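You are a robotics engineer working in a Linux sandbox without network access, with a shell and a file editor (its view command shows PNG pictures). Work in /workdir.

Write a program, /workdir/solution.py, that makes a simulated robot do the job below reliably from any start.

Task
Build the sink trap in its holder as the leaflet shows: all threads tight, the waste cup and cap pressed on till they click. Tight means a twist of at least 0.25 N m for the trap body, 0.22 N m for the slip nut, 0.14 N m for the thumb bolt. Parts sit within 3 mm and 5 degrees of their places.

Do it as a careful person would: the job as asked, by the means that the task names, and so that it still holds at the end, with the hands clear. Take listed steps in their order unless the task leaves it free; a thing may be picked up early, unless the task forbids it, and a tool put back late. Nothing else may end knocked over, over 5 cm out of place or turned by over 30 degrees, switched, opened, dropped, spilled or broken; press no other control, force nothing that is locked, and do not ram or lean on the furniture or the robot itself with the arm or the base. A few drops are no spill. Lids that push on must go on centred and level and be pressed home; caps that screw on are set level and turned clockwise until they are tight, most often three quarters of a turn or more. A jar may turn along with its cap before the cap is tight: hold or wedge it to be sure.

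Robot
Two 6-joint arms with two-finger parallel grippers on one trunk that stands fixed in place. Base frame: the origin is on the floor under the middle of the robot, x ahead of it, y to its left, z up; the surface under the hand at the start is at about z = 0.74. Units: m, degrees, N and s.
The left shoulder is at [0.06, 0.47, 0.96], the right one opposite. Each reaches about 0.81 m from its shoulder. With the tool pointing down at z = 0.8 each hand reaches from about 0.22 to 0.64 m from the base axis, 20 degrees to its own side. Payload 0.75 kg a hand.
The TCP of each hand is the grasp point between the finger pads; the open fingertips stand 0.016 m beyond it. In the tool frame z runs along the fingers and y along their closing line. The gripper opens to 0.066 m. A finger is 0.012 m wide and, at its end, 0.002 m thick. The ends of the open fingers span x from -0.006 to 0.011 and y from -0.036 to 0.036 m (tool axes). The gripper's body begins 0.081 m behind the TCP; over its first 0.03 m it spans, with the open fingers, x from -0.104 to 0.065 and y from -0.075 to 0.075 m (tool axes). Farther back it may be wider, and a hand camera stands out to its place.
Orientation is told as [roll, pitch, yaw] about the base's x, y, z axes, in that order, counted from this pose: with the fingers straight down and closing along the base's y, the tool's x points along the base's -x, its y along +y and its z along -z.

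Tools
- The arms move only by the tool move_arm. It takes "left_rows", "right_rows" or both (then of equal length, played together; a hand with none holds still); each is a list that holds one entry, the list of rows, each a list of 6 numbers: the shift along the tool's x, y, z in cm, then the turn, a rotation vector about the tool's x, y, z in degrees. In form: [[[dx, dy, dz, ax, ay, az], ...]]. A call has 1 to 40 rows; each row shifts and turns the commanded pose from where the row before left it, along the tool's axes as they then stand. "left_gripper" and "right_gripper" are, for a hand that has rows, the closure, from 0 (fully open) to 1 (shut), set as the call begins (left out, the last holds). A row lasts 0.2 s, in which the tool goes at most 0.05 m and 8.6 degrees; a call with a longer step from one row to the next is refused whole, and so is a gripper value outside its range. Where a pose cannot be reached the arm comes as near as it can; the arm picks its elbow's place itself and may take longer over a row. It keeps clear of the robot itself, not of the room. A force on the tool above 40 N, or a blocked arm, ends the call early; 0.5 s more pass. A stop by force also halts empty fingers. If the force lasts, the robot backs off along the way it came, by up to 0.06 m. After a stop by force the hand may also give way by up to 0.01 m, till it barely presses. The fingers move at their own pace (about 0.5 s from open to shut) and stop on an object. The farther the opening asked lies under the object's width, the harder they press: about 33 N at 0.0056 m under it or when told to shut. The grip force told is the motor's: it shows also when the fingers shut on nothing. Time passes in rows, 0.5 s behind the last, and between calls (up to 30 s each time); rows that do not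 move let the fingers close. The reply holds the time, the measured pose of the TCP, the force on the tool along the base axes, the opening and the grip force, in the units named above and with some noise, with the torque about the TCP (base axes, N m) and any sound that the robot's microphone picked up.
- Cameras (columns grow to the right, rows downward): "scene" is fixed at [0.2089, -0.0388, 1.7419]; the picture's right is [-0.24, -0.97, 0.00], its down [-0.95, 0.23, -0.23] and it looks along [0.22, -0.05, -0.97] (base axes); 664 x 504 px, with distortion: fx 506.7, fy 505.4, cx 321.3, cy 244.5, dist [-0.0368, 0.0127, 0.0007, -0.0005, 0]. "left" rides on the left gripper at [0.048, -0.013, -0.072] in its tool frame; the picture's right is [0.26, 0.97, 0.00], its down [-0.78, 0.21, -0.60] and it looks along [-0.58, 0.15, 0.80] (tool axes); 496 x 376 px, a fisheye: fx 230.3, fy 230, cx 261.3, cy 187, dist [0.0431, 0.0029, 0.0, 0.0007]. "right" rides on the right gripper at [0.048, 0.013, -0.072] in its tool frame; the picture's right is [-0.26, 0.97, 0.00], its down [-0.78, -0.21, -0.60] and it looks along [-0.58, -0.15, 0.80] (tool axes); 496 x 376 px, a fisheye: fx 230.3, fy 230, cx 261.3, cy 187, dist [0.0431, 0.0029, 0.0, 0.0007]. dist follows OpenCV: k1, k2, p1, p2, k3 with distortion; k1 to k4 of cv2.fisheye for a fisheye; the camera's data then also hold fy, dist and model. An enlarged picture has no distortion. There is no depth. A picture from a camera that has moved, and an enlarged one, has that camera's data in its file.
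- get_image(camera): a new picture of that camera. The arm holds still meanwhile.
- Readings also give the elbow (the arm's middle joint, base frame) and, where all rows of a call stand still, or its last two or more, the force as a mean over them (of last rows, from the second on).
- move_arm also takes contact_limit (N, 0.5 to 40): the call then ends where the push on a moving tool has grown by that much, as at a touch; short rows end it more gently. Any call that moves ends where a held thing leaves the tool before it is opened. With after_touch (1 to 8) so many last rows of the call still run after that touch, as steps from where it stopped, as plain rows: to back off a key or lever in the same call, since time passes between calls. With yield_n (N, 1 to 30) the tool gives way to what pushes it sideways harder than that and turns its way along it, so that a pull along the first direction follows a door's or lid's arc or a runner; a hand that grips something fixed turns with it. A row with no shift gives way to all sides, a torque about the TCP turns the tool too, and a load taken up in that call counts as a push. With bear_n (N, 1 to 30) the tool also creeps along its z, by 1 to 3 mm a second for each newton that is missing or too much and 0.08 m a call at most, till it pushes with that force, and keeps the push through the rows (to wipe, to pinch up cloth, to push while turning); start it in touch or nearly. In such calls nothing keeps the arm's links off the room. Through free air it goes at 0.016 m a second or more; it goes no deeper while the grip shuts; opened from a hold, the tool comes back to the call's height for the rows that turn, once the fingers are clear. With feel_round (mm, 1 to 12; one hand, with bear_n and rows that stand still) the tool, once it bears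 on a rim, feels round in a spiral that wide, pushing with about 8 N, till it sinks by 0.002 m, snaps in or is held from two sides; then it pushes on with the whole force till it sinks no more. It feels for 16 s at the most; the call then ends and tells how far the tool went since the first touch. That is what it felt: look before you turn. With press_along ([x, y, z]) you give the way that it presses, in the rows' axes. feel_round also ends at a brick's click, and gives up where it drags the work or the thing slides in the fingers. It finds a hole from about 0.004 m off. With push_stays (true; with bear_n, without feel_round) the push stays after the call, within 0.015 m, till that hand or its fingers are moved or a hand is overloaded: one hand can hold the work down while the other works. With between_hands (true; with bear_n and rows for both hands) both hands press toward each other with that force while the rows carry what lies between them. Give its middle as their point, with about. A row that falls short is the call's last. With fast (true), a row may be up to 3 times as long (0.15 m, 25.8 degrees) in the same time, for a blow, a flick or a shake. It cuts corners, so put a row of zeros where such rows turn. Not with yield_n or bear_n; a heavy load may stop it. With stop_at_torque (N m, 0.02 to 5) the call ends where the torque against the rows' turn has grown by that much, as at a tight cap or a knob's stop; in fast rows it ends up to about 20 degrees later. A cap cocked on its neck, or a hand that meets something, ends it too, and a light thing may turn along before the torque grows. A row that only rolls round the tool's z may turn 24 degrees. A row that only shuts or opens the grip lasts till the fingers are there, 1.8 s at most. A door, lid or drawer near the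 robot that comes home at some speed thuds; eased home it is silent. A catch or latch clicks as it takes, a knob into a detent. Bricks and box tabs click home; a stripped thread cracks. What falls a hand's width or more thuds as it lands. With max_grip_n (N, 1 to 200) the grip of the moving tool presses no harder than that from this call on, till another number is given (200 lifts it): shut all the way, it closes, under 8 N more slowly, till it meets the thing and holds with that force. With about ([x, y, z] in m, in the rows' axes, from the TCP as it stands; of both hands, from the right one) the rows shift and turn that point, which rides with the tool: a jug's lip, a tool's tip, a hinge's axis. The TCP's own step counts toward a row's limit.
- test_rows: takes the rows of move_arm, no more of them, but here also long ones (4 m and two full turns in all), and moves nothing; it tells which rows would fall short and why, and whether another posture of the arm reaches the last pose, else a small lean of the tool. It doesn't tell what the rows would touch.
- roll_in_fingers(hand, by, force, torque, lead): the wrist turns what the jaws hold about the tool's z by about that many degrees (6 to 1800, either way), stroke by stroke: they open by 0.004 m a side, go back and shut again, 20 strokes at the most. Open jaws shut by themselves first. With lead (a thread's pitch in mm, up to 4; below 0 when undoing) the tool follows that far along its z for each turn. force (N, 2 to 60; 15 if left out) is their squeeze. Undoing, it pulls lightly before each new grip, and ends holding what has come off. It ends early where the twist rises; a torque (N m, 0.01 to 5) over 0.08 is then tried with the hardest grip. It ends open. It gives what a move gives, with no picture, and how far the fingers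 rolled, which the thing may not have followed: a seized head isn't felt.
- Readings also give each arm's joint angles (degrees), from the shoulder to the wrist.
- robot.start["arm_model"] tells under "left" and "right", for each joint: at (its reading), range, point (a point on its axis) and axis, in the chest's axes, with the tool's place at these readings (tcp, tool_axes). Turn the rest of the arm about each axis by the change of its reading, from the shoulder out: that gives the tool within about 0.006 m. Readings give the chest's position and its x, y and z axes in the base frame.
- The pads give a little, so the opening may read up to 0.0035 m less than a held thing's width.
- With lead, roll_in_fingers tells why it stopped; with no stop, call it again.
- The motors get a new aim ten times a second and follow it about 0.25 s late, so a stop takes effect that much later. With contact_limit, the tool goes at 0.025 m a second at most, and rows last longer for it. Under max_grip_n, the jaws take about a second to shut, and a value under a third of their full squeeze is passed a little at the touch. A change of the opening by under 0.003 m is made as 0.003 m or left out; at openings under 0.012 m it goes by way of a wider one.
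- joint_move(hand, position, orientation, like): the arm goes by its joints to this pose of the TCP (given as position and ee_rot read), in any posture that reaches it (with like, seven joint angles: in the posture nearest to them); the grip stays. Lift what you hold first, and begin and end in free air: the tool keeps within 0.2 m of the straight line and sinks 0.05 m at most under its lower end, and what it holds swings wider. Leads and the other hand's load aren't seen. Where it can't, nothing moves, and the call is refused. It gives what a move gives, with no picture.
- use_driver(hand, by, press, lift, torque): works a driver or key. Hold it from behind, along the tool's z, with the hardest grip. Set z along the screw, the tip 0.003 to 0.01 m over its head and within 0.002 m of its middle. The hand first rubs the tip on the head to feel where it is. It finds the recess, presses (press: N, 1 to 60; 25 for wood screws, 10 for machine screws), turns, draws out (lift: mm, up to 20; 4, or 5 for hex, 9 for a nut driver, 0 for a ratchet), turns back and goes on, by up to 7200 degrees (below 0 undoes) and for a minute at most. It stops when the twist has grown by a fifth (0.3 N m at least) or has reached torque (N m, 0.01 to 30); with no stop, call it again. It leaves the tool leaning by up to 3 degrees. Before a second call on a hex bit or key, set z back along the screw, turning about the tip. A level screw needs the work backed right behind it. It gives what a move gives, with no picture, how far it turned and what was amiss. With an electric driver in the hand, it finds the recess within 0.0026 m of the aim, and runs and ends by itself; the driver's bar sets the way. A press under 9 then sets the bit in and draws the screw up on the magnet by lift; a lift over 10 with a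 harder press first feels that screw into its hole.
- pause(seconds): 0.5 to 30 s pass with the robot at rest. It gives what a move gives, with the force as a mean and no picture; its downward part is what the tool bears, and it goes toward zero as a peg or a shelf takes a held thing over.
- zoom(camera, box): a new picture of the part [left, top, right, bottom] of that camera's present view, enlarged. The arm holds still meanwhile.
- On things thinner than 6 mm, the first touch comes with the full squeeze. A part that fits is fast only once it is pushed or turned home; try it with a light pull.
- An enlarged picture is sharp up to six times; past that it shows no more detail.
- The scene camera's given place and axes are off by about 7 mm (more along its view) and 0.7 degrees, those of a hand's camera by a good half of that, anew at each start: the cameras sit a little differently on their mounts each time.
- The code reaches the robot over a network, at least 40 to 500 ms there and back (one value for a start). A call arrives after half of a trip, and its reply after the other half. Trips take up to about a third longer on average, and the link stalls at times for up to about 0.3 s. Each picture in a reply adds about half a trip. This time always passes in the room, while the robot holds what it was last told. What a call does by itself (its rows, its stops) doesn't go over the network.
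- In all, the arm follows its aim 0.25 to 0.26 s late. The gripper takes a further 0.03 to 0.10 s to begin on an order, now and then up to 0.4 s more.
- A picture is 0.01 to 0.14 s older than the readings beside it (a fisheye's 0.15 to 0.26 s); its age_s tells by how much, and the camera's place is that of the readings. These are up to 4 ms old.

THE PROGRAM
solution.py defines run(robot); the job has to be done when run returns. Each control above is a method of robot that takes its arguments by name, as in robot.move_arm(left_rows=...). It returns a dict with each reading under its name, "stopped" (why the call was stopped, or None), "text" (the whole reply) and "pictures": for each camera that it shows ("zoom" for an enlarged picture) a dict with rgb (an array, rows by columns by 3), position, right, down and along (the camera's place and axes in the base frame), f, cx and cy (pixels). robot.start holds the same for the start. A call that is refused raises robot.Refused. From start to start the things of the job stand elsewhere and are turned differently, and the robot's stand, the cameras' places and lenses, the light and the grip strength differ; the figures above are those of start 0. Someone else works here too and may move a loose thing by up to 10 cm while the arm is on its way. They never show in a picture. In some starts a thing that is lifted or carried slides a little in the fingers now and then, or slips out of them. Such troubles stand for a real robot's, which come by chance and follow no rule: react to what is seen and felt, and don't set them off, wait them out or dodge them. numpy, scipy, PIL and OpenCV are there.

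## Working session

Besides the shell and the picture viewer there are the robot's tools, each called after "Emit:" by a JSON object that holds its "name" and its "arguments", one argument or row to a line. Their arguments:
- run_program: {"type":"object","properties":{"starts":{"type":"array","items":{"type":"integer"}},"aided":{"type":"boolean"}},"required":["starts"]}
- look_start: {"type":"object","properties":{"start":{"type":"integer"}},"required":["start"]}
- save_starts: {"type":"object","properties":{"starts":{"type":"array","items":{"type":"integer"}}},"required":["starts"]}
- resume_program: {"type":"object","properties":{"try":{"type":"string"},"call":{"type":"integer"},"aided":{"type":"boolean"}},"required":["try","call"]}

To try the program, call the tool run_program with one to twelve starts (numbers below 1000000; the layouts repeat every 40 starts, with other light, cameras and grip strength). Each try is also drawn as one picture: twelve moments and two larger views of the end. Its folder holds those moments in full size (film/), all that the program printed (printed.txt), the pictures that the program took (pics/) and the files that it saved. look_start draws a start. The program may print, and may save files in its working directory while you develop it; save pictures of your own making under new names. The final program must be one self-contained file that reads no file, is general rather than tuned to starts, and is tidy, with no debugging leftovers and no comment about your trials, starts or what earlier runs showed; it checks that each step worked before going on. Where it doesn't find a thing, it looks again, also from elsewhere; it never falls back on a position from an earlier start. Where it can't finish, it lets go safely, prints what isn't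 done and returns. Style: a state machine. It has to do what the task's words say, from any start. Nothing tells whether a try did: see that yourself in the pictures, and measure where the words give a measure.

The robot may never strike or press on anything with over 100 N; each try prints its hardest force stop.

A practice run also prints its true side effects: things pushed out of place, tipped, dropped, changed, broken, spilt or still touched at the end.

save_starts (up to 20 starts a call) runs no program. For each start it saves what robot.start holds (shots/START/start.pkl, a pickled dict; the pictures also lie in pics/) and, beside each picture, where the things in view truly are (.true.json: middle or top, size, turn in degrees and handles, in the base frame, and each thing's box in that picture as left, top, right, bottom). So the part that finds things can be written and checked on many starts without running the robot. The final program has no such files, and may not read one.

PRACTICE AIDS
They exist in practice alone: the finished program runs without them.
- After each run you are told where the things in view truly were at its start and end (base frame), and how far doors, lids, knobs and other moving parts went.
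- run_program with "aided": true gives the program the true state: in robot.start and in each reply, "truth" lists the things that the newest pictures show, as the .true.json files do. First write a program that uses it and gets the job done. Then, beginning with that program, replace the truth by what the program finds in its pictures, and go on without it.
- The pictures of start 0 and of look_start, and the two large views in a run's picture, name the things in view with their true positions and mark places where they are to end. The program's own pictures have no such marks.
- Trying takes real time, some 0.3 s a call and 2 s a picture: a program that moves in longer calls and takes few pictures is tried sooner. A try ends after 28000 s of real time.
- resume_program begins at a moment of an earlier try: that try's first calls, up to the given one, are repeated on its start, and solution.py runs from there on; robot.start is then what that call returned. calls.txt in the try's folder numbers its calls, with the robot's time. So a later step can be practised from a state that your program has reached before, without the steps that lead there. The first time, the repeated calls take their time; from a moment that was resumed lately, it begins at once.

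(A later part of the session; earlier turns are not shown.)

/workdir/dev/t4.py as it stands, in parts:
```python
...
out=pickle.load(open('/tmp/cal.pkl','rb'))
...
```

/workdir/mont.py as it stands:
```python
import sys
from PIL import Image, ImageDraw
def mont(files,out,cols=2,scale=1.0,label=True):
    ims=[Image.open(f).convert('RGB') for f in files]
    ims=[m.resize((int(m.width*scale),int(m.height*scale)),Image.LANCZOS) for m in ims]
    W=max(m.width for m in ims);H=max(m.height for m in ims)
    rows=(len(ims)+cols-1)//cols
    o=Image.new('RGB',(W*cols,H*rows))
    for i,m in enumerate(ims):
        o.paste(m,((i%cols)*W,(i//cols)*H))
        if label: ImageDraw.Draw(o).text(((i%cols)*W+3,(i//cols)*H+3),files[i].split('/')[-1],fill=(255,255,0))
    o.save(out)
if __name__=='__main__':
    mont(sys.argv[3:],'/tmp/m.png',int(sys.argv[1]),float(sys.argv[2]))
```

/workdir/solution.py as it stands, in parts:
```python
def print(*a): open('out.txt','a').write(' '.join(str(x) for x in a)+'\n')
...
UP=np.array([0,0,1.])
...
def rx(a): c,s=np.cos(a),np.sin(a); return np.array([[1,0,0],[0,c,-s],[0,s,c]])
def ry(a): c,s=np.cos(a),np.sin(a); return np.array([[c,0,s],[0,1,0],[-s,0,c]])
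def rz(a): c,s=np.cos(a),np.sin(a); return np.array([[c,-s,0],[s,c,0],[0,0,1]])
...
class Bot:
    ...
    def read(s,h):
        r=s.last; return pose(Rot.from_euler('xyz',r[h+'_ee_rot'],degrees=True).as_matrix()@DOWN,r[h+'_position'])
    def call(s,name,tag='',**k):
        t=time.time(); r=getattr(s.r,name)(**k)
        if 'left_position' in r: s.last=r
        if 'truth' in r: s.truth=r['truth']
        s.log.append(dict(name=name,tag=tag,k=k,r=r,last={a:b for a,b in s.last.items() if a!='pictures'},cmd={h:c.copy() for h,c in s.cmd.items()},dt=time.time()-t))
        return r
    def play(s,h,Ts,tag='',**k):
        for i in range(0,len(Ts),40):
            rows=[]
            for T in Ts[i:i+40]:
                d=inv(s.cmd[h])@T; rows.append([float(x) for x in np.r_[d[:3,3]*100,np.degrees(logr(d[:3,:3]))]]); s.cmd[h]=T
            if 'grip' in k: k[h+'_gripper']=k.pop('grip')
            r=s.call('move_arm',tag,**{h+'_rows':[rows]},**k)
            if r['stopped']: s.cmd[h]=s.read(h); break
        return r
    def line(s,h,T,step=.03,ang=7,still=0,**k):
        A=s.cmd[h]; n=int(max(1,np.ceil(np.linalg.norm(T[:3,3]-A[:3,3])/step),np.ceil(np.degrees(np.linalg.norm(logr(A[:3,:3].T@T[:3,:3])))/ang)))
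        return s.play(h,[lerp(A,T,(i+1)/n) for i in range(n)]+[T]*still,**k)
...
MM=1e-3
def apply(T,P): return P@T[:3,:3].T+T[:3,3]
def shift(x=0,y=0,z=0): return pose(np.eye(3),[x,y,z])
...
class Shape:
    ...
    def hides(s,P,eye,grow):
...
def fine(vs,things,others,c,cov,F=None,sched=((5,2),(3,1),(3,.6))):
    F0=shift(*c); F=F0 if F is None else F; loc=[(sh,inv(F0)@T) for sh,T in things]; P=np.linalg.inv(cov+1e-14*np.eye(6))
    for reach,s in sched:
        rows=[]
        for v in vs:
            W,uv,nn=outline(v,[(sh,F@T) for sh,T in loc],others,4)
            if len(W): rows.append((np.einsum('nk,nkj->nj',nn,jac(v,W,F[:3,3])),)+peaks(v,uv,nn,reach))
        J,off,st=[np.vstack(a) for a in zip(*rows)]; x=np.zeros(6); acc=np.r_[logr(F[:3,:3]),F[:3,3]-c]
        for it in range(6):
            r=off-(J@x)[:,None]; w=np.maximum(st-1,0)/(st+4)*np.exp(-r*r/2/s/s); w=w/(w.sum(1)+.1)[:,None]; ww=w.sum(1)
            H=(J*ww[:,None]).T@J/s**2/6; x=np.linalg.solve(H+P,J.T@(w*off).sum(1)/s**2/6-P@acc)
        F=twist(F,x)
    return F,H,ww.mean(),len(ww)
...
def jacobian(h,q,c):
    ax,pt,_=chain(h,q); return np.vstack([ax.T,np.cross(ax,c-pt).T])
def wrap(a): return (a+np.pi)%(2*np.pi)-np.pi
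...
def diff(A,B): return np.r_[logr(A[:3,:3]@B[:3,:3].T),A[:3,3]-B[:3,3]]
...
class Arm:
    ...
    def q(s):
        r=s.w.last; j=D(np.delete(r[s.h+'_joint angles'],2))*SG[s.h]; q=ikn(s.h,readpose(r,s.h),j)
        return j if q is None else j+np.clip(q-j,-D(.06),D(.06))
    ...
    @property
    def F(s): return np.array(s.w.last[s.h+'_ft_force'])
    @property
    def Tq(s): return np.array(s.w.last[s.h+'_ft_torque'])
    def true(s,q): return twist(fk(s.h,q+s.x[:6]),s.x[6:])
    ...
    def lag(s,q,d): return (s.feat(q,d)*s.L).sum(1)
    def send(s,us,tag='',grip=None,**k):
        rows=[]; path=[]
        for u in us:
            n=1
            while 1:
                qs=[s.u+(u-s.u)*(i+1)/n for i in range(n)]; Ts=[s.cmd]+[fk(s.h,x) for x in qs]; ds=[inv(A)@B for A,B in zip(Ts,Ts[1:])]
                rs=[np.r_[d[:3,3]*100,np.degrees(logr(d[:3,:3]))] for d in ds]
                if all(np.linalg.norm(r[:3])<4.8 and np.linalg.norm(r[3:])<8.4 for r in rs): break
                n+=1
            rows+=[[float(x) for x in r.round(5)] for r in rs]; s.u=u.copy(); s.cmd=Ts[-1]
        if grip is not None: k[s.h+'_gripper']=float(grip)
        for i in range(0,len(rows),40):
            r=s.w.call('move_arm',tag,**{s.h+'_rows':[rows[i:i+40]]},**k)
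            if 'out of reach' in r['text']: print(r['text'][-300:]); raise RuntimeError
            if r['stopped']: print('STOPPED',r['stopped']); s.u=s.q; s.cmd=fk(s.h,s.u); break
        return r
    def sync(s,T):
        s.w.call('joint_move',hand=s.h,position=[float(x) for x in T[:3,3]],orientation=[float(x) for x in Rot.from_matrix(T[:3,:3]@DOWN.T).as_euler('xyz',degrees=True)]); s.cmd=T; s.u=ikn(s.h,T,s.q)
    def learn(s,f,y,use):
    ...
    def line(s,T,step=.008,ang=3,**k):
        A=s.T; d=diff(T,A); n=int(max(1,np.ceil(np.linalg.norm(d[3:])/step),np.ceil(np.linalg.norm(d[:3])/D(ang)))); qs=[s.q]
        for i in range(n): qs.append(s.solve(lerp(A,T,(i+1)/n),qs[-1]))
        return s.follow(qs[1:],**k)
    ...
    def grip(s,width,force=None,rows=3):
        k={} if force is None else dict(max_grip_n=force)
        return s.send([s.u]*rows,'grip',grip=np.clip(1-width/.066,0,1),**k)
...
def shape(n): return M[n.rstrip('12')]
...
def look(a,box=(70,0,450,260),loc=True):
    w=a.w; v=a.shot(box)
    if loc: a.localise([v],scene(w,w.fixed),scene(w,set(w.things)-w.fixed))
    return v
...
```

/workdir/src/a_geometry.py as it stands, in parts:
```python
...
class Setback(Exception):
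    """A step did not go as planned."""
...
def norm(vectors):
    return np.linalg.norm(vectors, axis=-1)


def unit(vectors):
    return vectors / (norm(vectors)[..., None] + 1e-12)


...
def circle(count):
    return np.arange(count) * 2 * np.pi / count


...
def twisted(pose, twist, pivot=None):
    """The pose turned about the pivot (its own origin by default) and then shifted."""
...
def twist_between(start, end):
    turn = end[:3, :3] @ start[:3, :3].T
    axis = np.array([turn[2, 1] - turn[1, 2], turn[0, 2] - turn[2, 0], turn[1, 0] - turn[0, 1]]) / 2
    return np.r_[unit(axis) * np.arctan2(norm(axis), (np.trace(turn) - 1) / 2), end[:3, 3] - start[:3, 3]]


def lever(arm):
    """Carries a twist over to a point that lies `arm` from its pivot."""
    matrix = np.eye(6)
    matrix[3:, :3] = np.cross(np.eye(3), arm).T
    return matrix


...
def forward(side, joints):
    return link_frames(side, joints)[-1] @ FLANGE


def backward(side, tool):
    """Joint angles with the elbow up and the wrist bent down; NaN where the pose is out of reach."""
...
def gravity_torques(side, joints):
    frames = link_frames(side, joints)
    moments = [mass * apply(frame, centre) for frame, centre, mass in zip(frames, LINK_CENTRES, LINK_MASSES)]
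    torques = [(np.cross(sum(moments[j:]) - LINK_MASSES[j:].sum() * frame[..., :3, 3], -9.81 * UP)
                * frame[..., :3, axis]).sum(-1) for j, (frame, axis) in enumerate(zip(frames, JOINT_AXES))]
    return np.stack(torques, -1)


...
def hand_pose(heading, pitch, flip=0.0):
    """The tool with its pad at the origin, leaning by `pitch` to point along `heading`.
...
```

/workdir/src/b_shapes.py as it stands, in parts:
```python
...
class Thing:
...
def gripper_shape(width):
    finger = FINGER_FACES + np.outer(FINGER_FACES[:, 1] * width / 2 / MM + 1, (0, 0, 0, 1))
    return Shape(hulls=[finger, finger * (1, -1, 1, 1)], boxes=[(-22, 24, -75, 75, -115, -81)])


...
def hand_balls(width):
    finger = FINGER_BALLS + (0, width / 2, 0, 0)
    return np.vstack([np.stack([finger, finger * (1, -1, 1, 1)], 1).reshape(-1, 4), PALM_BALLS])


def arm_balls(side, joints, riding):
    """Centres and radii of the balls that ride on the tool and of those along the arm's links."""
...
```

```bash
cd /workdir/src && cat > c_vision.py <<'E'
# ------------------------------------------------------------------------------------------ vision

RANDOM = np.random.default_rng(0)
EDGE_BINS = 8


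class View:
    """A picture without distortion, and the pose of the camera that took it."""

    def __init__(self, rgb, focal, centre, pose):
        self.rgb = np.ascontiguousarray(rgb)
        self.focal, self.centre, self.pose = focal, np.array(centre, float), pose
        self.size = np.array(self.rgb.shape[1::-1])

    @classmethod
    def of(cls, picture):
        left, _, right = np.linalg.svd(np.array([picture[axis] for axis in ("right", "down", "along")]).T)
        pose = shift(*picture["position"])
        pose[:3, :3] = left @ right
        return cls(picture["rgb"], picture["f"], (picture["cx"], picture["cy"]), pose)

    @property
    def eye(self):
        return self.pose[:3, 3]

    @property
    def projection(self):
        """Turns a direction in the base frame into homogeneous pixels."""
        lens = np.array([[self.focal, 0, self.centre[0]], [0, self.focal, self.centre[1]], [0, 0, 1]])
        return lens @ self.pose[:3, :3].T

    def pixels(self, points):
        """Where the points show; those behind the camera come to lie far outside the picture."""
        image = (points - self.eye) @ self.projection.T
        return np.where(image[..., 2:] > 5 * MM, image[..., :2] / np.maximum(image[..., 2:], 5 * MM), -1e4)

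    def shows(self, pixels, border=5):
        return ((pixels > border) & (pixels < self.size - border)).all(-1)

    def on_level(self, pixels, z):
        rays = np.c_[pixels, np.ones(len(pixels))] @ inverse(self.projection).T
        return self.eye + rays * (z - self.eye[2]) / rays[:, 2:]

    def normals(self, points, tangents):
        along = unit(self.pixels(points + 0.1 * MM * tangents) - self.pixels(points))
        return np.c_[along[:, 1], -along[:, 0]]

    def motion(self, points, pivot):
        """How the points move in the picture for each component of a twist about the pivot."""
        axes = self.pose[:3, :3].T
        local = (points - self.eye) @ axes.T
        depth = np.maximum(local[:, 2, None, None], 5 * MM)
        slide = self.focal * (axes[:2] - local[:, :2, None] / depth * axes[2]) / depth
        return np.concatenate([np.cross((points - pivot)[:, None], slide), slide], 2)

    @cached_property
    def colours(self):
        return self.rgb.astype(np.float32)

    def profiles(self, pixels, normals, offsets):
        """The colours along short lines across an edge, averaged along it."""
        lines = pixels[:, None] + offsets[:, None] * normals[:, None]
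        along = normals[:, None, ::-1] * (-1, 1)
        return sum(cv2.remap(self.colours, (lines + step * along).astype(np.float32), None, cv2.INTER_CUBIC,
                             borderMode=cv2.BORDER_REPLICATE) for step in range(-2, 3)) / 5

    def edges_near(self, pixels, normals, reach):
        """Offsets and strengths of the four clearest edges within `reach` pixels along each normal."""
        offsets = np.arange(-reach - 1, reach + 1.01, 0.5)
        profiles = self.profiles(pixels, normals, offsets)
        slope = norm(profiles[:, 3:] - profiles[:, :-3]) / 1.5
        before, here, after = slope[:, :-2], slope[:, 1:-1], slope[:, 2:]
        strength = np.where((here > before) & (here >= after), here, 0)
        place = offsets[1:-4] + 0.75 + 0.25 * (before - after) / np.minimum(before - 2 * here + after, -1e-6)
        best = np.argsort(-strength, 1)[:, :4]
        return np.take_along_axis(place, best, 1), np.take_along_axis(strength, best, 1)

    @cached_property
    def edge_map(self):
        """The edge pixels, and the direction across the edge at every pixel."""
        smooth = cv2.GaussianBlur(self.colours, (0, 0), 1.0)
        dx, dy = cv2.Sobel(smooth, cv2.CV_32F, 1, 0), cv2.Sobel(smooth, cv2.CV_32F, 0, 1)
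        xx, yy, xy = (np.einsum("ijk,ijk->ij", a, b) for a, b in ((dx, dx), (dy, dy), (dx, dy)))
        angle, strength = np.arctan2(2 * xy, xx - yy) / 2, np.sqrt(xx + yy)
        slopes = [(strength * component(angle)).astype(np.int16) for component in (np.cos, np.sin)]
        return cv2.Canny(*slopes, 20, 36, L2gradient=True) > 0, angle

    @cached_property
    def edge_distances(self):
        """For each of a few directions, how far every pixel is from an edge that runs that way."""
        edges, angle = self.edge_map
        maps = []
        for direction in circle(EDGE_BINS) / 2:
            free = np.ones(edges.shape, np.uint8)
            free[edges] = abs(np.cos(angle[edges] - direction)) < 0.94
            maps.append(np.minimum(cv2.distanceTransform(free, cv2.DIST_L2, 3) * 4, 255).astype(np.uint8))
        return np.array(maps)

    def closeness(self, pixels, normals, tolerance):
        """From 1 on a matching edge to 0 at `tolerance` pixels off; pixels are (points, 2, trials)."""
        bins = np.round(np.arctan2(normals[:, 1], normals[:, 0]) / np.pi * EDGE_BINS).astype(int) % EDGE_BINS
        columns, rows = (np.clip((pixels[:, k] + 0.5).astype(np.int32), 0, self.size[k] - 1) for k in (0, 1))
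        return np.maximum(0, 1 - self.edge_distances[bins[:, None], rows, columns] / np.float32(4 * tolerance))


def hidden(points, eye, things):
    mask = np.zeros(len(points), bool)
    for thing in things:
        back = inverse(thing.pose)
        mask[~mask] = thing.shape.hides(apply(back, points[~mask]), apply(back, eye))
    return mask


def outline(view, things, blockers, spacing):
    """Points and tangents of the things' edges that show in the view, and the index of their owners."""
    found = []
    for index, thing in enumerate(things):
        points, tangents, labels = thing.shape.edges(apply(inverse(thing.pose), view.eye))
        points = apply(thing.pose, points)
        pixels = view.pixels(points)
        keep = np.flatnonzero(view.shows(pixels))
        cells = (pixels[keep] // spacing).astype(int) @ (1, 1000) + labels[keep] * 1000 ** 2
        keep = keep[np.unique(cells, return_index=True)[1]]
        found.append((points[keep], tangents[keep] @ thing.pose[:3, :3].T, np.full(len(keep), index)))
    points, tangents, owners = (np.concatenate(column) for column in zip(*found))
    keep = ~hidden(points, view.eye, [*things, *blockers])
    return points[keep], tangents[keep], owners[keep]


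@dataclass
class Freedom:
    """A way in which some things may be off together: by the twist root @ (unit normal) about the pivot."""
    things: list
    pivot: np.ndarray
    root: np.ndarray

    @classmethod
    def within(cls, things, frame, degrees, millimetres):
        """Standard deviations about and along the axes of a frame."""
        sigmas = np.r_[np.broadcast_to(degrees, 3) * DEG, np.broadcast_to(millimetres, 3) * MM]
        return cls(things, frame[:3, 3], np.kron(np.eye(2), frame[:3, :3]) * sigmas)


class Fit:
    """Lays the outlines of things on the edges of a view, moving them within their freedoms.

    Earlier freedoms carry the later ones along. The things keep their poses; see `placed`.
    """

    def __init__(self, view, things, blockers, freedoms):
        self.view, self.things, self.blockers, self.freedoms = view, things, blockers, freedoms
        self.state = np.zeros((len(freedoms), 6))
        self.spread = np.eye(self.state.size)
        self.owners, self.weights = np.zeros(0, int), np.zeros(0)

    def motion(self, thing, among=slice(None)):
        motion = np.eye(4)
        for freedom, state in list(zip(self.freedoms, self.state))[among][::-1]:
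            if thing in freedom.things:
                motion = twisted(motion, freedom.root @ state, freedom.pivot)
        return motion

    def placed(self, thing, among=slice(None)):
        return self.motion(thing, among) @ thing.pose

    def sample(self, spacing):
        """Picks the edge points that show at present; they are kept in their owners' own frames."""
        things, blockers = ([Thing(t.name, t.shape, self.placed(t)) for t in group]
                            for group in (self.things, self.blockers))
        points, tangents, self.owners = outline(self.view, things, blockers, spacing)
        back = inverse(np.array([thing.pose for thing in things]))[self.owners]
        self.samples = back @ np.stack([np.c_[points, np.ones(len(points))], np.c_[tangents, 0 * self.owners]], 2)

    def project(self):
        """Pixels and normals of the samples, and how they move with the state of each freedom."""
        poses = np.array([self.placed(thing) for thing in self.things])
        points, tangents = (poses[self.owners, :3] @ self.samples).transpose(2, 0, 1)
        motions = []
        for k, freedom in enumerate(self.freedoms):
            pivot = apply(self.motion(freedom.things[0], slice(k + 1)), freedom.pivot)
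            moved = np.array([thing in freedom.things for thing in self.things])[self.owners]
            motions.append(self.view.motion(points, pivot) @ freedom.root * moved[:, None, None])
        return self.view.pixels(points), self.view.normals(points, tangents), motions

    def hunt(self, k, rounds=7, spacing=11):
        """A coarse random search over one freedom that narrows round by round."""
        for step in range(rounds):
            if step % 3 == 0:
                self.sample(spacing)
            pixels, normals, motions = self.project()
            moved = np.flatnonzero(motions[k].any((1, 2)))
            if len(moved) < 4:
                return
            scale = 0.65 ** step
            trials = scale * RANDOM.standard_normal((1200, 6), np.float32) * self.freedoms[k].root.any(0)
            trials[0] = 0
            motion = motions[k][moved].astype(np.float32)
            tolerance = max(2.5, 0.5 * scale * np.median(norm(motion)))
            spots = pixels[moved, :, None].astype(np.float32) + motion @ trials.T
            score = self.view.closeness(spots, normals[moved], tolerance).sum(0)
            self.state[k] += trials[np.argsort(norm(self.state[k] + trials) ** 2 / 2 - score)[:8]].mean(0)

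    def refine(self, spacing=4):
        """Least squares on the nearby edges, each weighted by how clear and how near it is."""
        self.sample(spacing)
        self.weights = np.zeros(len(self.owners))
        if not len(self.owners):
            return self
        for reach, sigma in ((5, 2.0), (3, 1.0), (3, 0.6)):
            pixels, normals, motions = self.project()
            slopes = np.einsum("nk,nkj->nj", normals, np.concatenate(motions, 2))
            offsets, strength = self.view.edges_near(pixels, normals, reach)
            clear = np.maximum(strength - 1, 0) / (strength + 4)
            step, gain = np.zeros(self.state.size), 1 / (6 * sigma ** 2)
            for _ in range(6):
                match = clear * np.exp(-((offsets - (slopes @ step)[:, None]) / sigma) ** 2 / 2)
                match /= match.sum(1, keepdims=True) + 0.1
                self.weights = match.sum(1)
                self.spread = inverse(gain * (slopes.T * self.weights) @ slopes + np.eye(len(step)))
                step = self.spread @ (gain * slopes.T @ (match * offsets).sum(1) - self.state.ravel())
            self.state += step.reshape(-1, 6)
        return self

    def quality(self, things=None):
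        """The share of the (given) things' outlines that lies on edges; 0 if hardly any is in view."""
        chosen = np.array([things is None or thing in things for thing in self.things])[self.owners]
        return self.weights[chosen].sum() / max(chosen.sum(), 20)


def finger_mount(view, mount, width):
    """The hand camera's true pose in the tool frame, from the fingers' straight edges; None if unseen."""
    lines = [((-0.86, 0, 16), (-24.5, 6.56, -48), np.linspace(0.04, 0.6, 16), -1),
             ((8, 3.04, 16), (14.3, 13.36, -12), np.linspace(0.06, 0.8, 12), 1),
             ((8, 0, 16), (-0.86, 0, 16), np.linspace(0.25, 0.75, 3), -1)]
    points, tangents = [], []
    for side in (1, -1):
        for start, end, along, bright_side in lines:
            start, end = (np.array([start, end]) * MM + (0, width / 2, 0)) * (1, side, 1)
            points += list(start + np.outer(along, end - start))
            tangents += [unit(end - start) * side * bright_side] * len(along)
    points, tangents = np.array(points), np.array(tangents)
    prior = np.diag(1 / np.r_[[0.3 * DEG] * 3, [4 * MM] * 3] ** 2)
    view.pose, total = mount, np.zeros(6)
    for reach in (40, 25, 15, 8, 4, 3):
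        normals, offsets = view.normals(points, tangents), np.arange(-reach - 2, reach + 2.01, 0.25)
        light = np.log(np.maximum(view.profiles(view.pixels(points), normals, offsets).max(2), 0) + 30)
        rise = light[:, 12:] - light[:, :-12]
        found, seen = offsets[6:-6][rise.argmax(1)], rise.max(1) > 0.2
        slopes, step = -np.einsum("nk,nkj->nj", normals, view.motion(points, view.eye)), np.zeros(6)
        for _ in range(8):
            weighted = slopes.T * seen / (1 + ((found - slopes @ step) * 5 / reach) ** 2)
            step = np.linalg.solve(weighted @ slopes + prior, weighted @ found - prior @ total)
        view.pose, total = twisted(view.pose, step), total + step
    return view.pose if np.mean(seen & (abs(found) < 1)) > 0.7 else None


E
cat > d_arm.py <<'E'
# -------------------------------------------------------------------------------------------- arms

FULL_OPENING = 0.066
JOINT_STIFFNESS = np.array([145, 190, 270, 30, 130, 15])  # N m per radian of lag behind the aim
# Each joint lags behind its aim by: a bias, a share of its gravity torque, and friction the way it moves.
LAG_GUESS = DEG * np.array([(0, 0, 0.14), (-0.4, -0.125, 1.02), (-0.15, 0, 0.38),
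                            (-0.05, -0.3, 0.17), (-0.1, -0.1, 0.14), (0, 0, 0.12)])
LAG_DOUBT = DEG * np.array([(0.15, 0, 0.02), (0.3, 0.03, 0.05), (0.2, 0.03, 0.04),
                            (0.2, 0.3, 0.03), (0.2, 0.2, 0.03), (0.2, 0, 0.03)])
LAG_NOISE = DEG * np.array([0.08, 0.13, 0.2, 0.25, 0.15, 0.3])
# The hand is off from its readings by: joint offsets, a twist of the whole scene, and a local rest.
SCENE_PIVOT = np.array([0.5, -0.05, BOARD_TOP])
OFFSET_DOUBT = np.r_[DEG * np.array([1, 1.5, 2, 3, 2.5, 2.5]), DEG * np.array([0.1, 0.1, 0.6]),
                     MM * np.array([10, 10, 2]), [0.4 * DEG] * 3, [1.5 * MM] * 3]
HAND_BOX = (70, 0, 450, 260)
FINGER_BOX = (130, 80, 390, 300)


class Link:
    """The calls to the robot, with its newest readings and the sounds that it reported."""

    def __init__(self, robot):
        self.robot, self.readings, self.sounds = robot, robot.start, []

    def call(self, control, **arguments):
        try:
            reply = getattr(self.robot, control)(**arguments)
        except self.robot.Refused as refusal:
            raise Setback(f"{control} was refused: {refusal}") from None
        if "left_position" in reply:
            self.readings = reply
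        self.sounds += [line for line in reply["text"].splitlines() if line.startswith("heard")]
        return reply

    def zoom(self, camera, box):
        return View.of(self.call("zoom", camera=camera, box=[float(edge) for edge in box])["pictures"]["zoom"])


class Arm:
    """One soft arm. It learns how far its joints lag, and from pictures where its hand truly is."""

    def __init__(self, link, side):
        self.link, self.side = link, side
        self.aim = self.joints
        self.lag_model = LAG_GUESS.copy()
        self.lag_spread = np.array([np.diag(doubt ** 2) for doubt in LAG_DOUBT])
        self.offsets = np.zeros(18)
        self.offset_spread = np.diag(OFFSET_DOUBT ** 2)
        self.last_seen_at = self.joints
        self.mount = inverse(self.told_pose) @ View.of(link.robot.start["pictures"][side]).pose
        self.load = None  # the Thing in the hand, with its pose in the tool frame

    # What the readings say

    def reading(self, name):
        return self.link.readings[f"{self.side}_{name}"]

    @property
    def width(self):
        return self.reading("width")

    @property
    def told_pose(self):
        roll, pitch, yaw = np.radians(self.reading("ee_rot"))
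        return shift(*self.reading("position")) @ rz(yaw) @ ry(pitch) @ rx(roll) @ POINTING_DOWN

    @property
    def joints(self):
        """The joint readings, with the digits that rounding took restored from the told pose."""
        coarse = np.radians(np.delete(self.reading("joint angles"), 2)) * JOINT_SIGNS[self.side]
        rest = np.nan_to_num(wrap(backward(self.side, self.told_pose) - coarse))
        return coarse + np.clip(rest, -0.06 * DEG, 0.06 * DEG)

    @property
    def twist_felt(self):
        """The torque on the hand about the upright through its pad."""
        arm = self.told_pose[:3, :3] @ PAD
        return (self.reading("ft_torque") - np.cross(arm, self.reading("ft_force")))[2]

    # Where the hand truly is

    def corrections(self):
        """The joint offsets, the turn and the shift that the true tool has beyond them."""
        joints, scene, local = self.offsets.reshape(3, 6)
        return joints, twisted(np.eye(4), scene, SCENE_PIVOT), twisted(np.eye(4), local * (1, 1, 1, 0, 0, 0)), local[3:]

    @property
    def tool(self):
        joints, scene, turn, move = self.corrections()
        pose = forward(self.side, self.joints + joints)
        return scene @ shift(*(pose[:3, 3] + move)) @ turn @ shift(*-pose[:3, 3]) @ pose

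    @property
    def pad(self):
        return apply(self.tool, PAD)

    def solve(self, tools):
        """The joint readings at which the tool truly has these poses."""
        joints, scene, turn, move = self.corrections()
        poses = inverse(scene) @ tools
        poses[..., :3, :3] = turn[:3, :3].T @ poses[..., :3, :3]
        poses[..., :3, 3] -= move
        return backward(self.side, poses) - joints

    def camera_doubt(self):
        """How the camera's pose hangs on the offsets, whose spread grows with the way since the last look."""
        way = abs(self.joints - self.last_seen_at)
        self.last_seen_at = self.joints
        drift = np.r_[(0.006 * way) ** 2, np.zeros(6), OFFSET_DOUBT[12:] ** 2 * min(1.0, 0.05 + way.sum() / 2)]
        self.offset_spread += np.diag(drift)
        eye = (self.tool @ self.mount)[:3, 3]
        slopes = np.c_[jacobian(self.side, self.joints + self.offsets[:6], eye),
                       lever(eye - SCENE_PIVOT), lever(eye - self.tool[:3, 3])]
        return slopes, slopes @ self.offset_spread @ slopes.T

    def correct(self, camera, spread, slopes, doubt):
        """Kalman update with the camera pose that a picture gave and the spread that it left."""
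        gain = self.offset_spread @ slopes.T @ inverse(doubt)
        self.offsets += gain @ twist_between(self.tool @ self.mount, camera)
        self.offset_spread -= gain @ (doubt - spread) @ gain.T
        self.offsets[12:] += twist_between(self.tool, camera @ inverse(self.mount))

    def calibrate(self):
        mount = finger_mount(self.link.zoom(self.side, FINGER_BOX), self.mount, self.width)
        if mount is not None:
            self.mount = mount
        return mount is not None

    def picture(self):
        view = self.link.zoom(self.side, HAND_BOX)
        view.pose = self.tool @ self.mount
        return view

    def gripper(self):
        return Thing("gripper", gripper_shape(self.width), self.tool)

    def carried(self):
        return Thing(self.load.name, self.load.shape, self.tool @ self.load.pose)

    def riding_balls(self, width=None):
        balls = hand_balls(self.width if width is None else width)
        if self.load is None:
            return balls
        skin = apply(self.load.pose, self.load.shape.skin[::7])
        return np.vstack([balls, np.c_[skin, np.zeros(len(skin))]])

    # Motion

    def lag_terms(self, joints, ways):
        return np.stack(np.broadcast_arrays(1.0, gravity_torques(self.side, joints), ways), -1)

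    def aim_for(self, joints, ways=0.0):
        """What to command so that the joints come to these angles, moving the given ways."""
        return joints + (self.lag_terms(joints, ways) * self.lag_model).sum(-1)

    def learn_lag(self, terms, lag, usable):
        for j in np.flatnonzero(usable):
            spread = self.lag_spread[j]
            variance = terms[j] @ spread @ terms[j] + LAG_NOISE[j] ** 2
            gain, limit = spread @ terms[j] / variance, 2 * np.sqrt(variance)
            self.lag_model[j] += gain * np.clip(lag[j] - terms[j] @ self.lag_model[j], -limit, limit)
            spread -= np.outer(gain, terms[j] @ spread)

    def jump(self, joints):
        """Goes by the robot's own joint move, after which its commanded pose is known again."""
        aim = self.aim_for(joints)
        pose = forward(self.side, aim)
        turn = pose @ POINTING_DOWN
        angles = np.arctan2(turn[2, 1], turn[2, 2]), -np.arcsin(turn[2, 0]), np.arctan2(turn[1, 0], turn[0, 0])
        self.aim = self.aim_for(self.joints)
        reply = self.link.call(
            "joint_move", hand=self.side, position=pose[:3, 3].tolist(), orientation=np.degrees(angles).tolist(),
            like=np.insert(np.degrees(aim * JOINT_SIGNS[self.side]), 2, 0).tolist())
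        if reply["stopped"]:
            self.aim = self.aim_for(self.joints)
            raise Setback(f"the {self.side} arm was stopped: {reply['stopped']}")
        self.aim = aim

    def rows_through(self, aims):
        poses = forward(self.side, np.vstack([self.aim, aims]))
        steps = inverse(poses[:-1]) @ poses[1:]
        return np.array([twist_between(np.eye(4), step) for step in steps])[:, (3, 4, 5, 0, 1, 2)] * np.repeat(
            (100, 1 / DEG), 3)

    def send(self, aims, opening=None, force=None):
        """Commands joint aims, one row each unless a step is too long. Opening and force set the grip."""
        rows = self.rows_through(aims)
        counts = np.ceil(np.maximum(norm(rows[:, :3]) / 4.6, norm(rows[:, 3:]) / 8.25) + 1e-6).astype(int)
        knots = np.vstack([self.aim, aims])
        aims = np.vstack([np.linspace(a, b, count + 1)[1:] for a, b, count in zip(knots, knots[1:], counts)])
        options = {} if opening is None else {f"{self.side}_gripper": float(np.clip(1 - opening / FULL_OPENING, 0, 1))}
        if force is not None:
            options["max_grip_n"] = force
        for first in range(0, len(aims), 40):
            batch = aims[first:first + 40]
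            options[f"{self.side}_rows"] = [self.rows_through(batch).round(5).tolist()]
            reply = self.link.call("move_arm", **options)
            self.aim = batch[-1]
            if reply["stopped"] or "out of reach" in reply["text"]:
                self.jump(self.joints)
                raise Setback(f"the {self.side} arm was stopped: {reply['stopped'] or 'out of reach'}")

    def follow(self, path, free=True, wrench=None, **grip):
        """Runs along a joint path. A free move teaches the lag; a wrench is kept up all the way."""
        start = self.joints
        steps = np.diff(path, axis=0, prepend=start[None])
        if not (np.isfinite(path).all() and path[:, 4].min() > 9 * DEG and abs(steps).max() < 45 * DEG
                and abs(path[:, (3, 5)]).max() < 173 * DEG):
            raise Setback(f"the {self.side} arm cannot follow its path")
        ways, end = np.clip(steps / (0.05 * DEG), -1, 1), path[-1]
        aims = self.aim_for(path, ways)
        if wrench is None:
            self.send([*aims, aims[-1], aims[-1], self.aim_for(end)], **grip)
        else:
            aims += [self.give_for(joints, wrench) for joints in path]
            self.send([*aims, aims[-1]], **grip)
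        self.lag_spread[:, 0, 0] += (0.01 * DEG) ** 2 + (0.003 * (end - start)) ** 2
        if free and wrench is None:
            one_way = np.cumprod(steps[::-1] * ways[-1] > 0, 0)
            moved = (((self.joints - start) * ways[-1] > 0.03 * DEG) | (abs(end - self.joints) > 0.1 * DEG)
                     | (abs((steps[::-1] * one_way).sum(0)) > DEG))
            self.learn_lag(self.lag_terms(end, ways[-1]), aims[-1] - self.joints, moved & (abs(ways[-1]) == 1))

    def give_for(self, joints, wrench):
        """How much farther to aim so that the pad exerts this torque and force."""
        return jacobian(self.side, joints, apply(forward(self.side, joints), PAD)).T @ wrench / JOINT_STIFFNESS

    def travel(self, stops, **grip):
        """Goes in straight joint lines through the stops, easing in and out."""
        stops = np.vstack([self.joints, stops])
        marks = np.r_[0, np.cumsum(abs(np.diff(stops, axis=0)).max(1) + 1e-6)]
        count = int(marks[-1] / (5 * DEG)) + 3
        along = marks[-1] * (1 - np.cos(np.pi * np.arange(1, count + 1) / count)) / 2
        along = np.union1d(along, marks[1:-1])
        self.follow(np.array([np.interp(along, marks, angles) for angles in stops.T]).T, **grip)

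    def glide(self, goal, step=8 * MM, **options):
        """Moves the tool in a straight line."""
        start = self.tool
        twist = twist_between(start, goal)
        count = int(max(norm(twist[3:]) / step, norm(twist[:3]) / (4 * DEG))) + 1
        self.follow(self.solve(np.array([twisted(start, twist * (k + 1) / count) for k in range(count)])), **options)

    def miss(self, goal):
        """How far the hand is from a pose: the pad's distance, with the turn counted at a finger's length."""
        return max(norm(self.pad - apply(goal, PAD)), norm(twist_between(self.tool, goal)[:3]) * 0.06)

    def settle(self, goal, tolerance, tries=5, **options):
        """Repeats a move until the sticking joints have come close enough."""
        for _ in range(tries):
            if self.miss(goal) < tolerance:
                break
            self.glide(goal, **options)

    def squeeze(self, opening, force=200, rows=4):
        self.send([self.aim] * rows, opening=opening, force=force)

    def push_down(self, force, rows=3):
        """Presses straight down with about this force and keeps pressing."""
        aim = self.aim_for(self.joints) + self.give_for(self.joints, np.r_[0, 0, 0, -force * UP])
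        self.send([*np.linspace(self.aim, aim, 4)[1:], *[aim] * rows])

    def let_go(self, opening):
        """Takes the push off and opens the fingers."""
        self.send([self.aim_for(self.joints)] * 3, opening=opening, force=200)


E
cat > e_collect.py <<'E'
def stitched_view(link, corners, resolution=0.55 * MM):
    """Enlarged pictures from the scene camera, joined into one view that covers the corners."""
    plain = View.of(link.robot.start["pictures"]["scene"])
    along = corners.mean(0) - plain.eye
    zoom = np.clip(norm(along) / resolution / plain.focal, 1, 5.5)
    right = unit(np.cross(along, np.cross(corners[1] - corners[0], along)))
    pose = shift(*plain.eye)
    pose[:3, :3] = np.c_[right, np.cross(unit(along), right), unit(along)]
    view = View(plain.rgb, zoom * plain.focal, (0, 0), pose)
    low, high = view.pixels(corners).min(0), view.pixels(corners).max(0)
    width, height = np.minimum(high - low, 2000).astype(int)
    view = View(np.zeros((height, width, 3), np.uint8), view.focal, -low, pose)
    wanted = cv2.convexHull(plain.pixels(corners).astype(np.float32))
    first, last = np.maximum(wanted.min((0, 1)), 0), np.minimum(wanted.max((0, 1)), plain.size)
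    tile = plain.size / zoom
    counts = np.ceil((last - first) / (0.92 * tile)).astype(int)
    best = np.zeros((height, width), np.uint8)
    for index in np.ndindex(*counts):
        corner = np.clip(first + (last - first) * (np.array(index) + 0.5) / counts - tile / 2, 0, plain.size - tile)
        box = corner + tile * np.array([(0, 0), (1, 0), (1, 1), (0, 1)])
        if cv2.intersectConvexConvex(wanted, box.astype(np.float32))[0] > 0.02 * tile.prod():
            part = link.zoom("scene", [*box[0], *box[2]])
            warp = partial(cv2.warpPerspective, M=view.projection @ inverse(part.projection), dsize=(width, height))
            rows, columns = (np.minimum(np.arange(n), np.arange(n)[::-1]) for n in part.rgb.shape[:2])
            depth = warp(np.minimum(np.minimum.outer(rows, columns), 255).astype(np.uint8))
            view.rgb[depth > best] = warp(part.rgb, flags=cv2.INTER_CUBIC)[depth > best]
            best = np.maximum(best, depth)
    return view


def parking(side, eye):
    """The resting posture that hides least of the table from the scene camera."""
    inward = -np.sign(SHOULDERS[side][1])
    postures = [backward(side, shift(0.40, -0.52 * inward, 1.02) @ hand_pose(0.0, 10 * DEG))]
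    postures += [np.array([waist * inward, -25, 115, 0, 90, 0]) * DEG for waist in (0, -60, 80)]
    x, y = np.meshgrid(np.linspace(0.26, 0.66, 9), np.linspace(-0.48, 0.36, 18))
    rays = unit(np.c_[x.ravel(), y.ravel(), np.full(x.size, BOARD_TOP)] - eye)
    centres, radii = arm_balls(side, np.array(postures), hand_balls(FULL_OPENING))
    away = norm(np.cross((centres - eye)[:, :, None], rays))
    covered = (away < radii[:, None] + 10 * MM).any(1).sum(1)
    return postures[0], postures[np.argmin(covered + np.arange(len(postures)) * 1.5)], covered


def run(robot):
    import pickle, time
    link = Link(robot); arms = {s: Arm(link, s) for s in SHOULDERS}; out = {}
    eye = View.of(robot.start['pictures']['scene']).eye
    for s, a in arms.items():
        rest, park, cov = parking(s, eye)
        t = link.readings['clock']
        a.jump(rest); m0 = a.mount
        t1 = link.readings['clock']
        ok = a.calibrate(); d = twist_between(m0, a.mount)
        a.squeeze(0, rows=6); gf = a.reading('grip_force'); w0 = a.width; a.squeeze(FULL_OPENING)
        if park is not rest: a.travel([park])
        print(s, cov, ok, (d[3:] * 1e3).round(1), 'gf', gf, w0, 'jump', round(t1 - t, 1), np.degrees(a.joints - park).round(1))
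    W, H = View.of(robot.start['pictures']['scene']).size
    v = link.zoom('scene', (0, 0, W, H)); out['whole'] = (v.rgb, v.focal, v.centre, v.pose)
    c = [t for t in robot.start['truth'] if t['name'] == 'trap holder']
    c = np.array(c[0]['centre']) if c else np.array([.5, -.07, 0])
    corners = np.array([(c[0] + x, c[1] + y, z) for z in (.74, .82) for x in (-.26, .21) for y in (.41, -.39)])
    t = time.process_time()
    v = stitched_view(link, corners); out['tiles'] = (v.rgb, v.focal, v.centre, v.pose); print(v.size, time.process_time() - t)
    cv2.imwrite('tiles.png', v.rgb[..., ::-1])
    pickle.dump(out, open('survey.pkl', 'wb'))
E
cd /workdir; cat > mk.py <<'E'
import sys
pre='''def print(*a): open('out.txt','a').write(' '.join(str(x) for x in a)+'\\n')
'''
src=''.join(open(f'/workdir/src/{f}.py').read() for f in sys.argv[1:])
open('/workdir/solution.py','w').write(src+'\n'+pre)
E
python3 mk.py a_geometry b_shapes c_vision d_arm e_collect; python3 -c "import solution"
```

```text
(no output)
```

Emit:
{"name": "run_program", "arguments": {
  "starts": [0,7],
  "aided": true
}}

```text
start 0: the program ran to its end; ended at 14 s after 18 calls; force stops 0; side effects: none; picture: runs/030_start0/film.png
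truly, at the start (base frame, m): sediment cup middle [0.553, 0.01, 0.776], turned -90.0 degrees; sealing ring middle [0.458, 0.01, 0.757], turned -90.0 degrees; dip tube middle [0.344, -0.081, 0.795], turned 86.0 degrees; red washer middle [0.345, -0.011, 0.751], turned -49.0 degrees; sealing ring middle [0.458, -0.24, 0.757], turned -90.0 degrees; waste strainer middle [0.533, -0.368, 0.756], turned 129.0 degrees; trap body middle [0.526, 0.102, 0.776], turned 51.0 degrees; slip nut middle [0.34, -0.161, 0.758], turned 0.0 degrees; waste cup middle [0.553, -0.24, 0.768], turned -90.0 degrees; thumb bolt middle [0.318, 0.16, 0.75], turned 129.0 degrees; waste cap middle [0.363, -0.291, 0.755], turned 10.0 degrees; blue work board middle [0.468, -0.115, 0.751], turned -90.0 degrees; trap holder middle [0.503, -0.115, 0.762], turned -90.0 degrees
truly, at the end (base frame, m): sediment cup middle [0.553, 0.01, 0.776], turned -90.0 degrees; sealing ring middle [0.458, 0.01, 0.757], turned -90.0 degrees; dip tube middle [0.344, -0.081, 0.795], turned 86.0 degrees; red washer middle [0.345, -0.011, 0.751], turned -49.0 degrees; sealing ring middle [0.458, -0.24, 0.757], turned -90.0 degrees; waste strainer middle [0.533, -0.368, 0.756], turned 129.0 degrees; trap body middle [0.526, 0.102, 0.776], turned 51.0 degrees; slip nut middle [0.34, -0.161, 0.758], turned 0.0 degrees; waste cup middle [0.553, -0.24, 0.768], turned -90.0 degrees; thumb bolt middle [0.318, 0.16, 0.75], turned 129.0 degrees; waste cap middle [0.363, -0.291, 0.755], turned 10.0 degrees

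start 7: the program ran to its end; ended at 13 s after 18 calls; force stops 0; side effects: none; picture: runs/030_start7/film.png
truly, at the start (base frame, m): sediment cup middle [0.498, 0.042, 0.776], turned 84.0 degrees; sealing ring middle [0.408, 0.01, 0.757], turned -90.0 degrees; dip tube middle [0.401, 0.087, 0.795], turned -88.0 degrees; red washer middle [0.329, 0.116, 0.751], turned -28.0 degrees; sealing ring middle [0.408, -0.24, 0.757], turned -90.0 degrees; waste strainer middle [0.476, -0.322, 0.756], turned 35.0 degrees; trap body middle [0.49, 0.139, 0.776], turned 77.0 degrees; slip nut middle [0.323, -0.07, 0.758], turned -90.0 degrees; waste cup middle [0.503, -0.24, 0.768], turned -90.0 degrees; thumb bolt middle [0.296, 0.01, 0.758], turned 2.0 degrees; waste cap middle [0.321, -0.223, 0.755], turned 47.0 degrees; blue work board middle [0.418, -0.115, 0.751], turned -90.0 degrees; trap holder middle [0.453, -0.115, 0.762], turned -90.0 degrees; sink trap leaflet middle [0.701, -0.13, 0.873], turned -83.0 degrees
truly, at the end (base frame, m): sediment cup middle [0.498, 0.042, 0.776], turned 84.0 degrees; sealing ring middle [0.408, 0.01, 0.757], turned -90.0 degrees; dip tube middle [0.401, 0.087, 0.795], turned -88.0 degrees; red washer middle [0.329, 0.116, 0.751], turned -28.0 degrees; sealing ring middle [0.408, -0.24, 0.757], turned -90.0 degrees; waste strainer middle [0.476, -0.322, 0.756], turned 35.0 degrees; trap body middle [0.49, 0.139, 0.776], turned 77.0 degrees; slip nut middle [0.323, -0.07, 0.758], turned -90.0 degrees; waste cup middle [0.503, -0.24, 0.768], turned -90.0 degrees; thumb bolt middle [0.296, 0.01, 0.758], turned 2.0 degrees; waste cap middle [0.321, -0.223, 0.755], turned 47.0 degrees
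```

```bash
cd /workdir; cat runs/030_*/out.txt; cat runs/030_start7/calls.txt | tr '\n' ';'; python3 mont.py 2 0.6 runs/030_*/tiles.png
```

```text
left [0 0 0 0] True [-3.3 -2.6  4.5] gf 25.5 0.0 jump 2.1 [ 0.1  0.7 -0.  -0.2 -0.   0.2]
right [0 0 0 0] True [-1.2 -2.1 -5.8] gf 25.3 0.0 jump 1.4 [ 0.   0.8 -0.1 -0.3  0.2  0.1]
[1615  886] 0.8798110960000001
left [ 0  0  0 74] True [-2.8 -1.7 -1.1] gf 22.8 0.0 jump 2.0 [-0.1  0.5 -0.   0.2  0.1  0. ]
right [0 0 0 0] True [-3.4  1.1 -3.1] gf 25.0 0.0 jump 1.7 [-0.   0.8 -0.1  0.2  0.1 -0.1]
[1621  901] 0.803140796
1 2.0 s joint_move;2 2.1 s zoom;3 4.5 s move_arm;4 6.3 s move_arm;5 8.0 s joint_move;6 8.1 s zoom;7 10.3 s move_arm;8 12.1 s move_arm;9 12.2 s zoom;10 12.2 s zoom;11 12.4 s zoom;12 12.5 s zoom;13 12.7 s zoom;14 12.8 s zoom;15 13.0 s zoom;16 13.1 s zoom;17 13.3 s zoom;18 13.4 s zoom;
```

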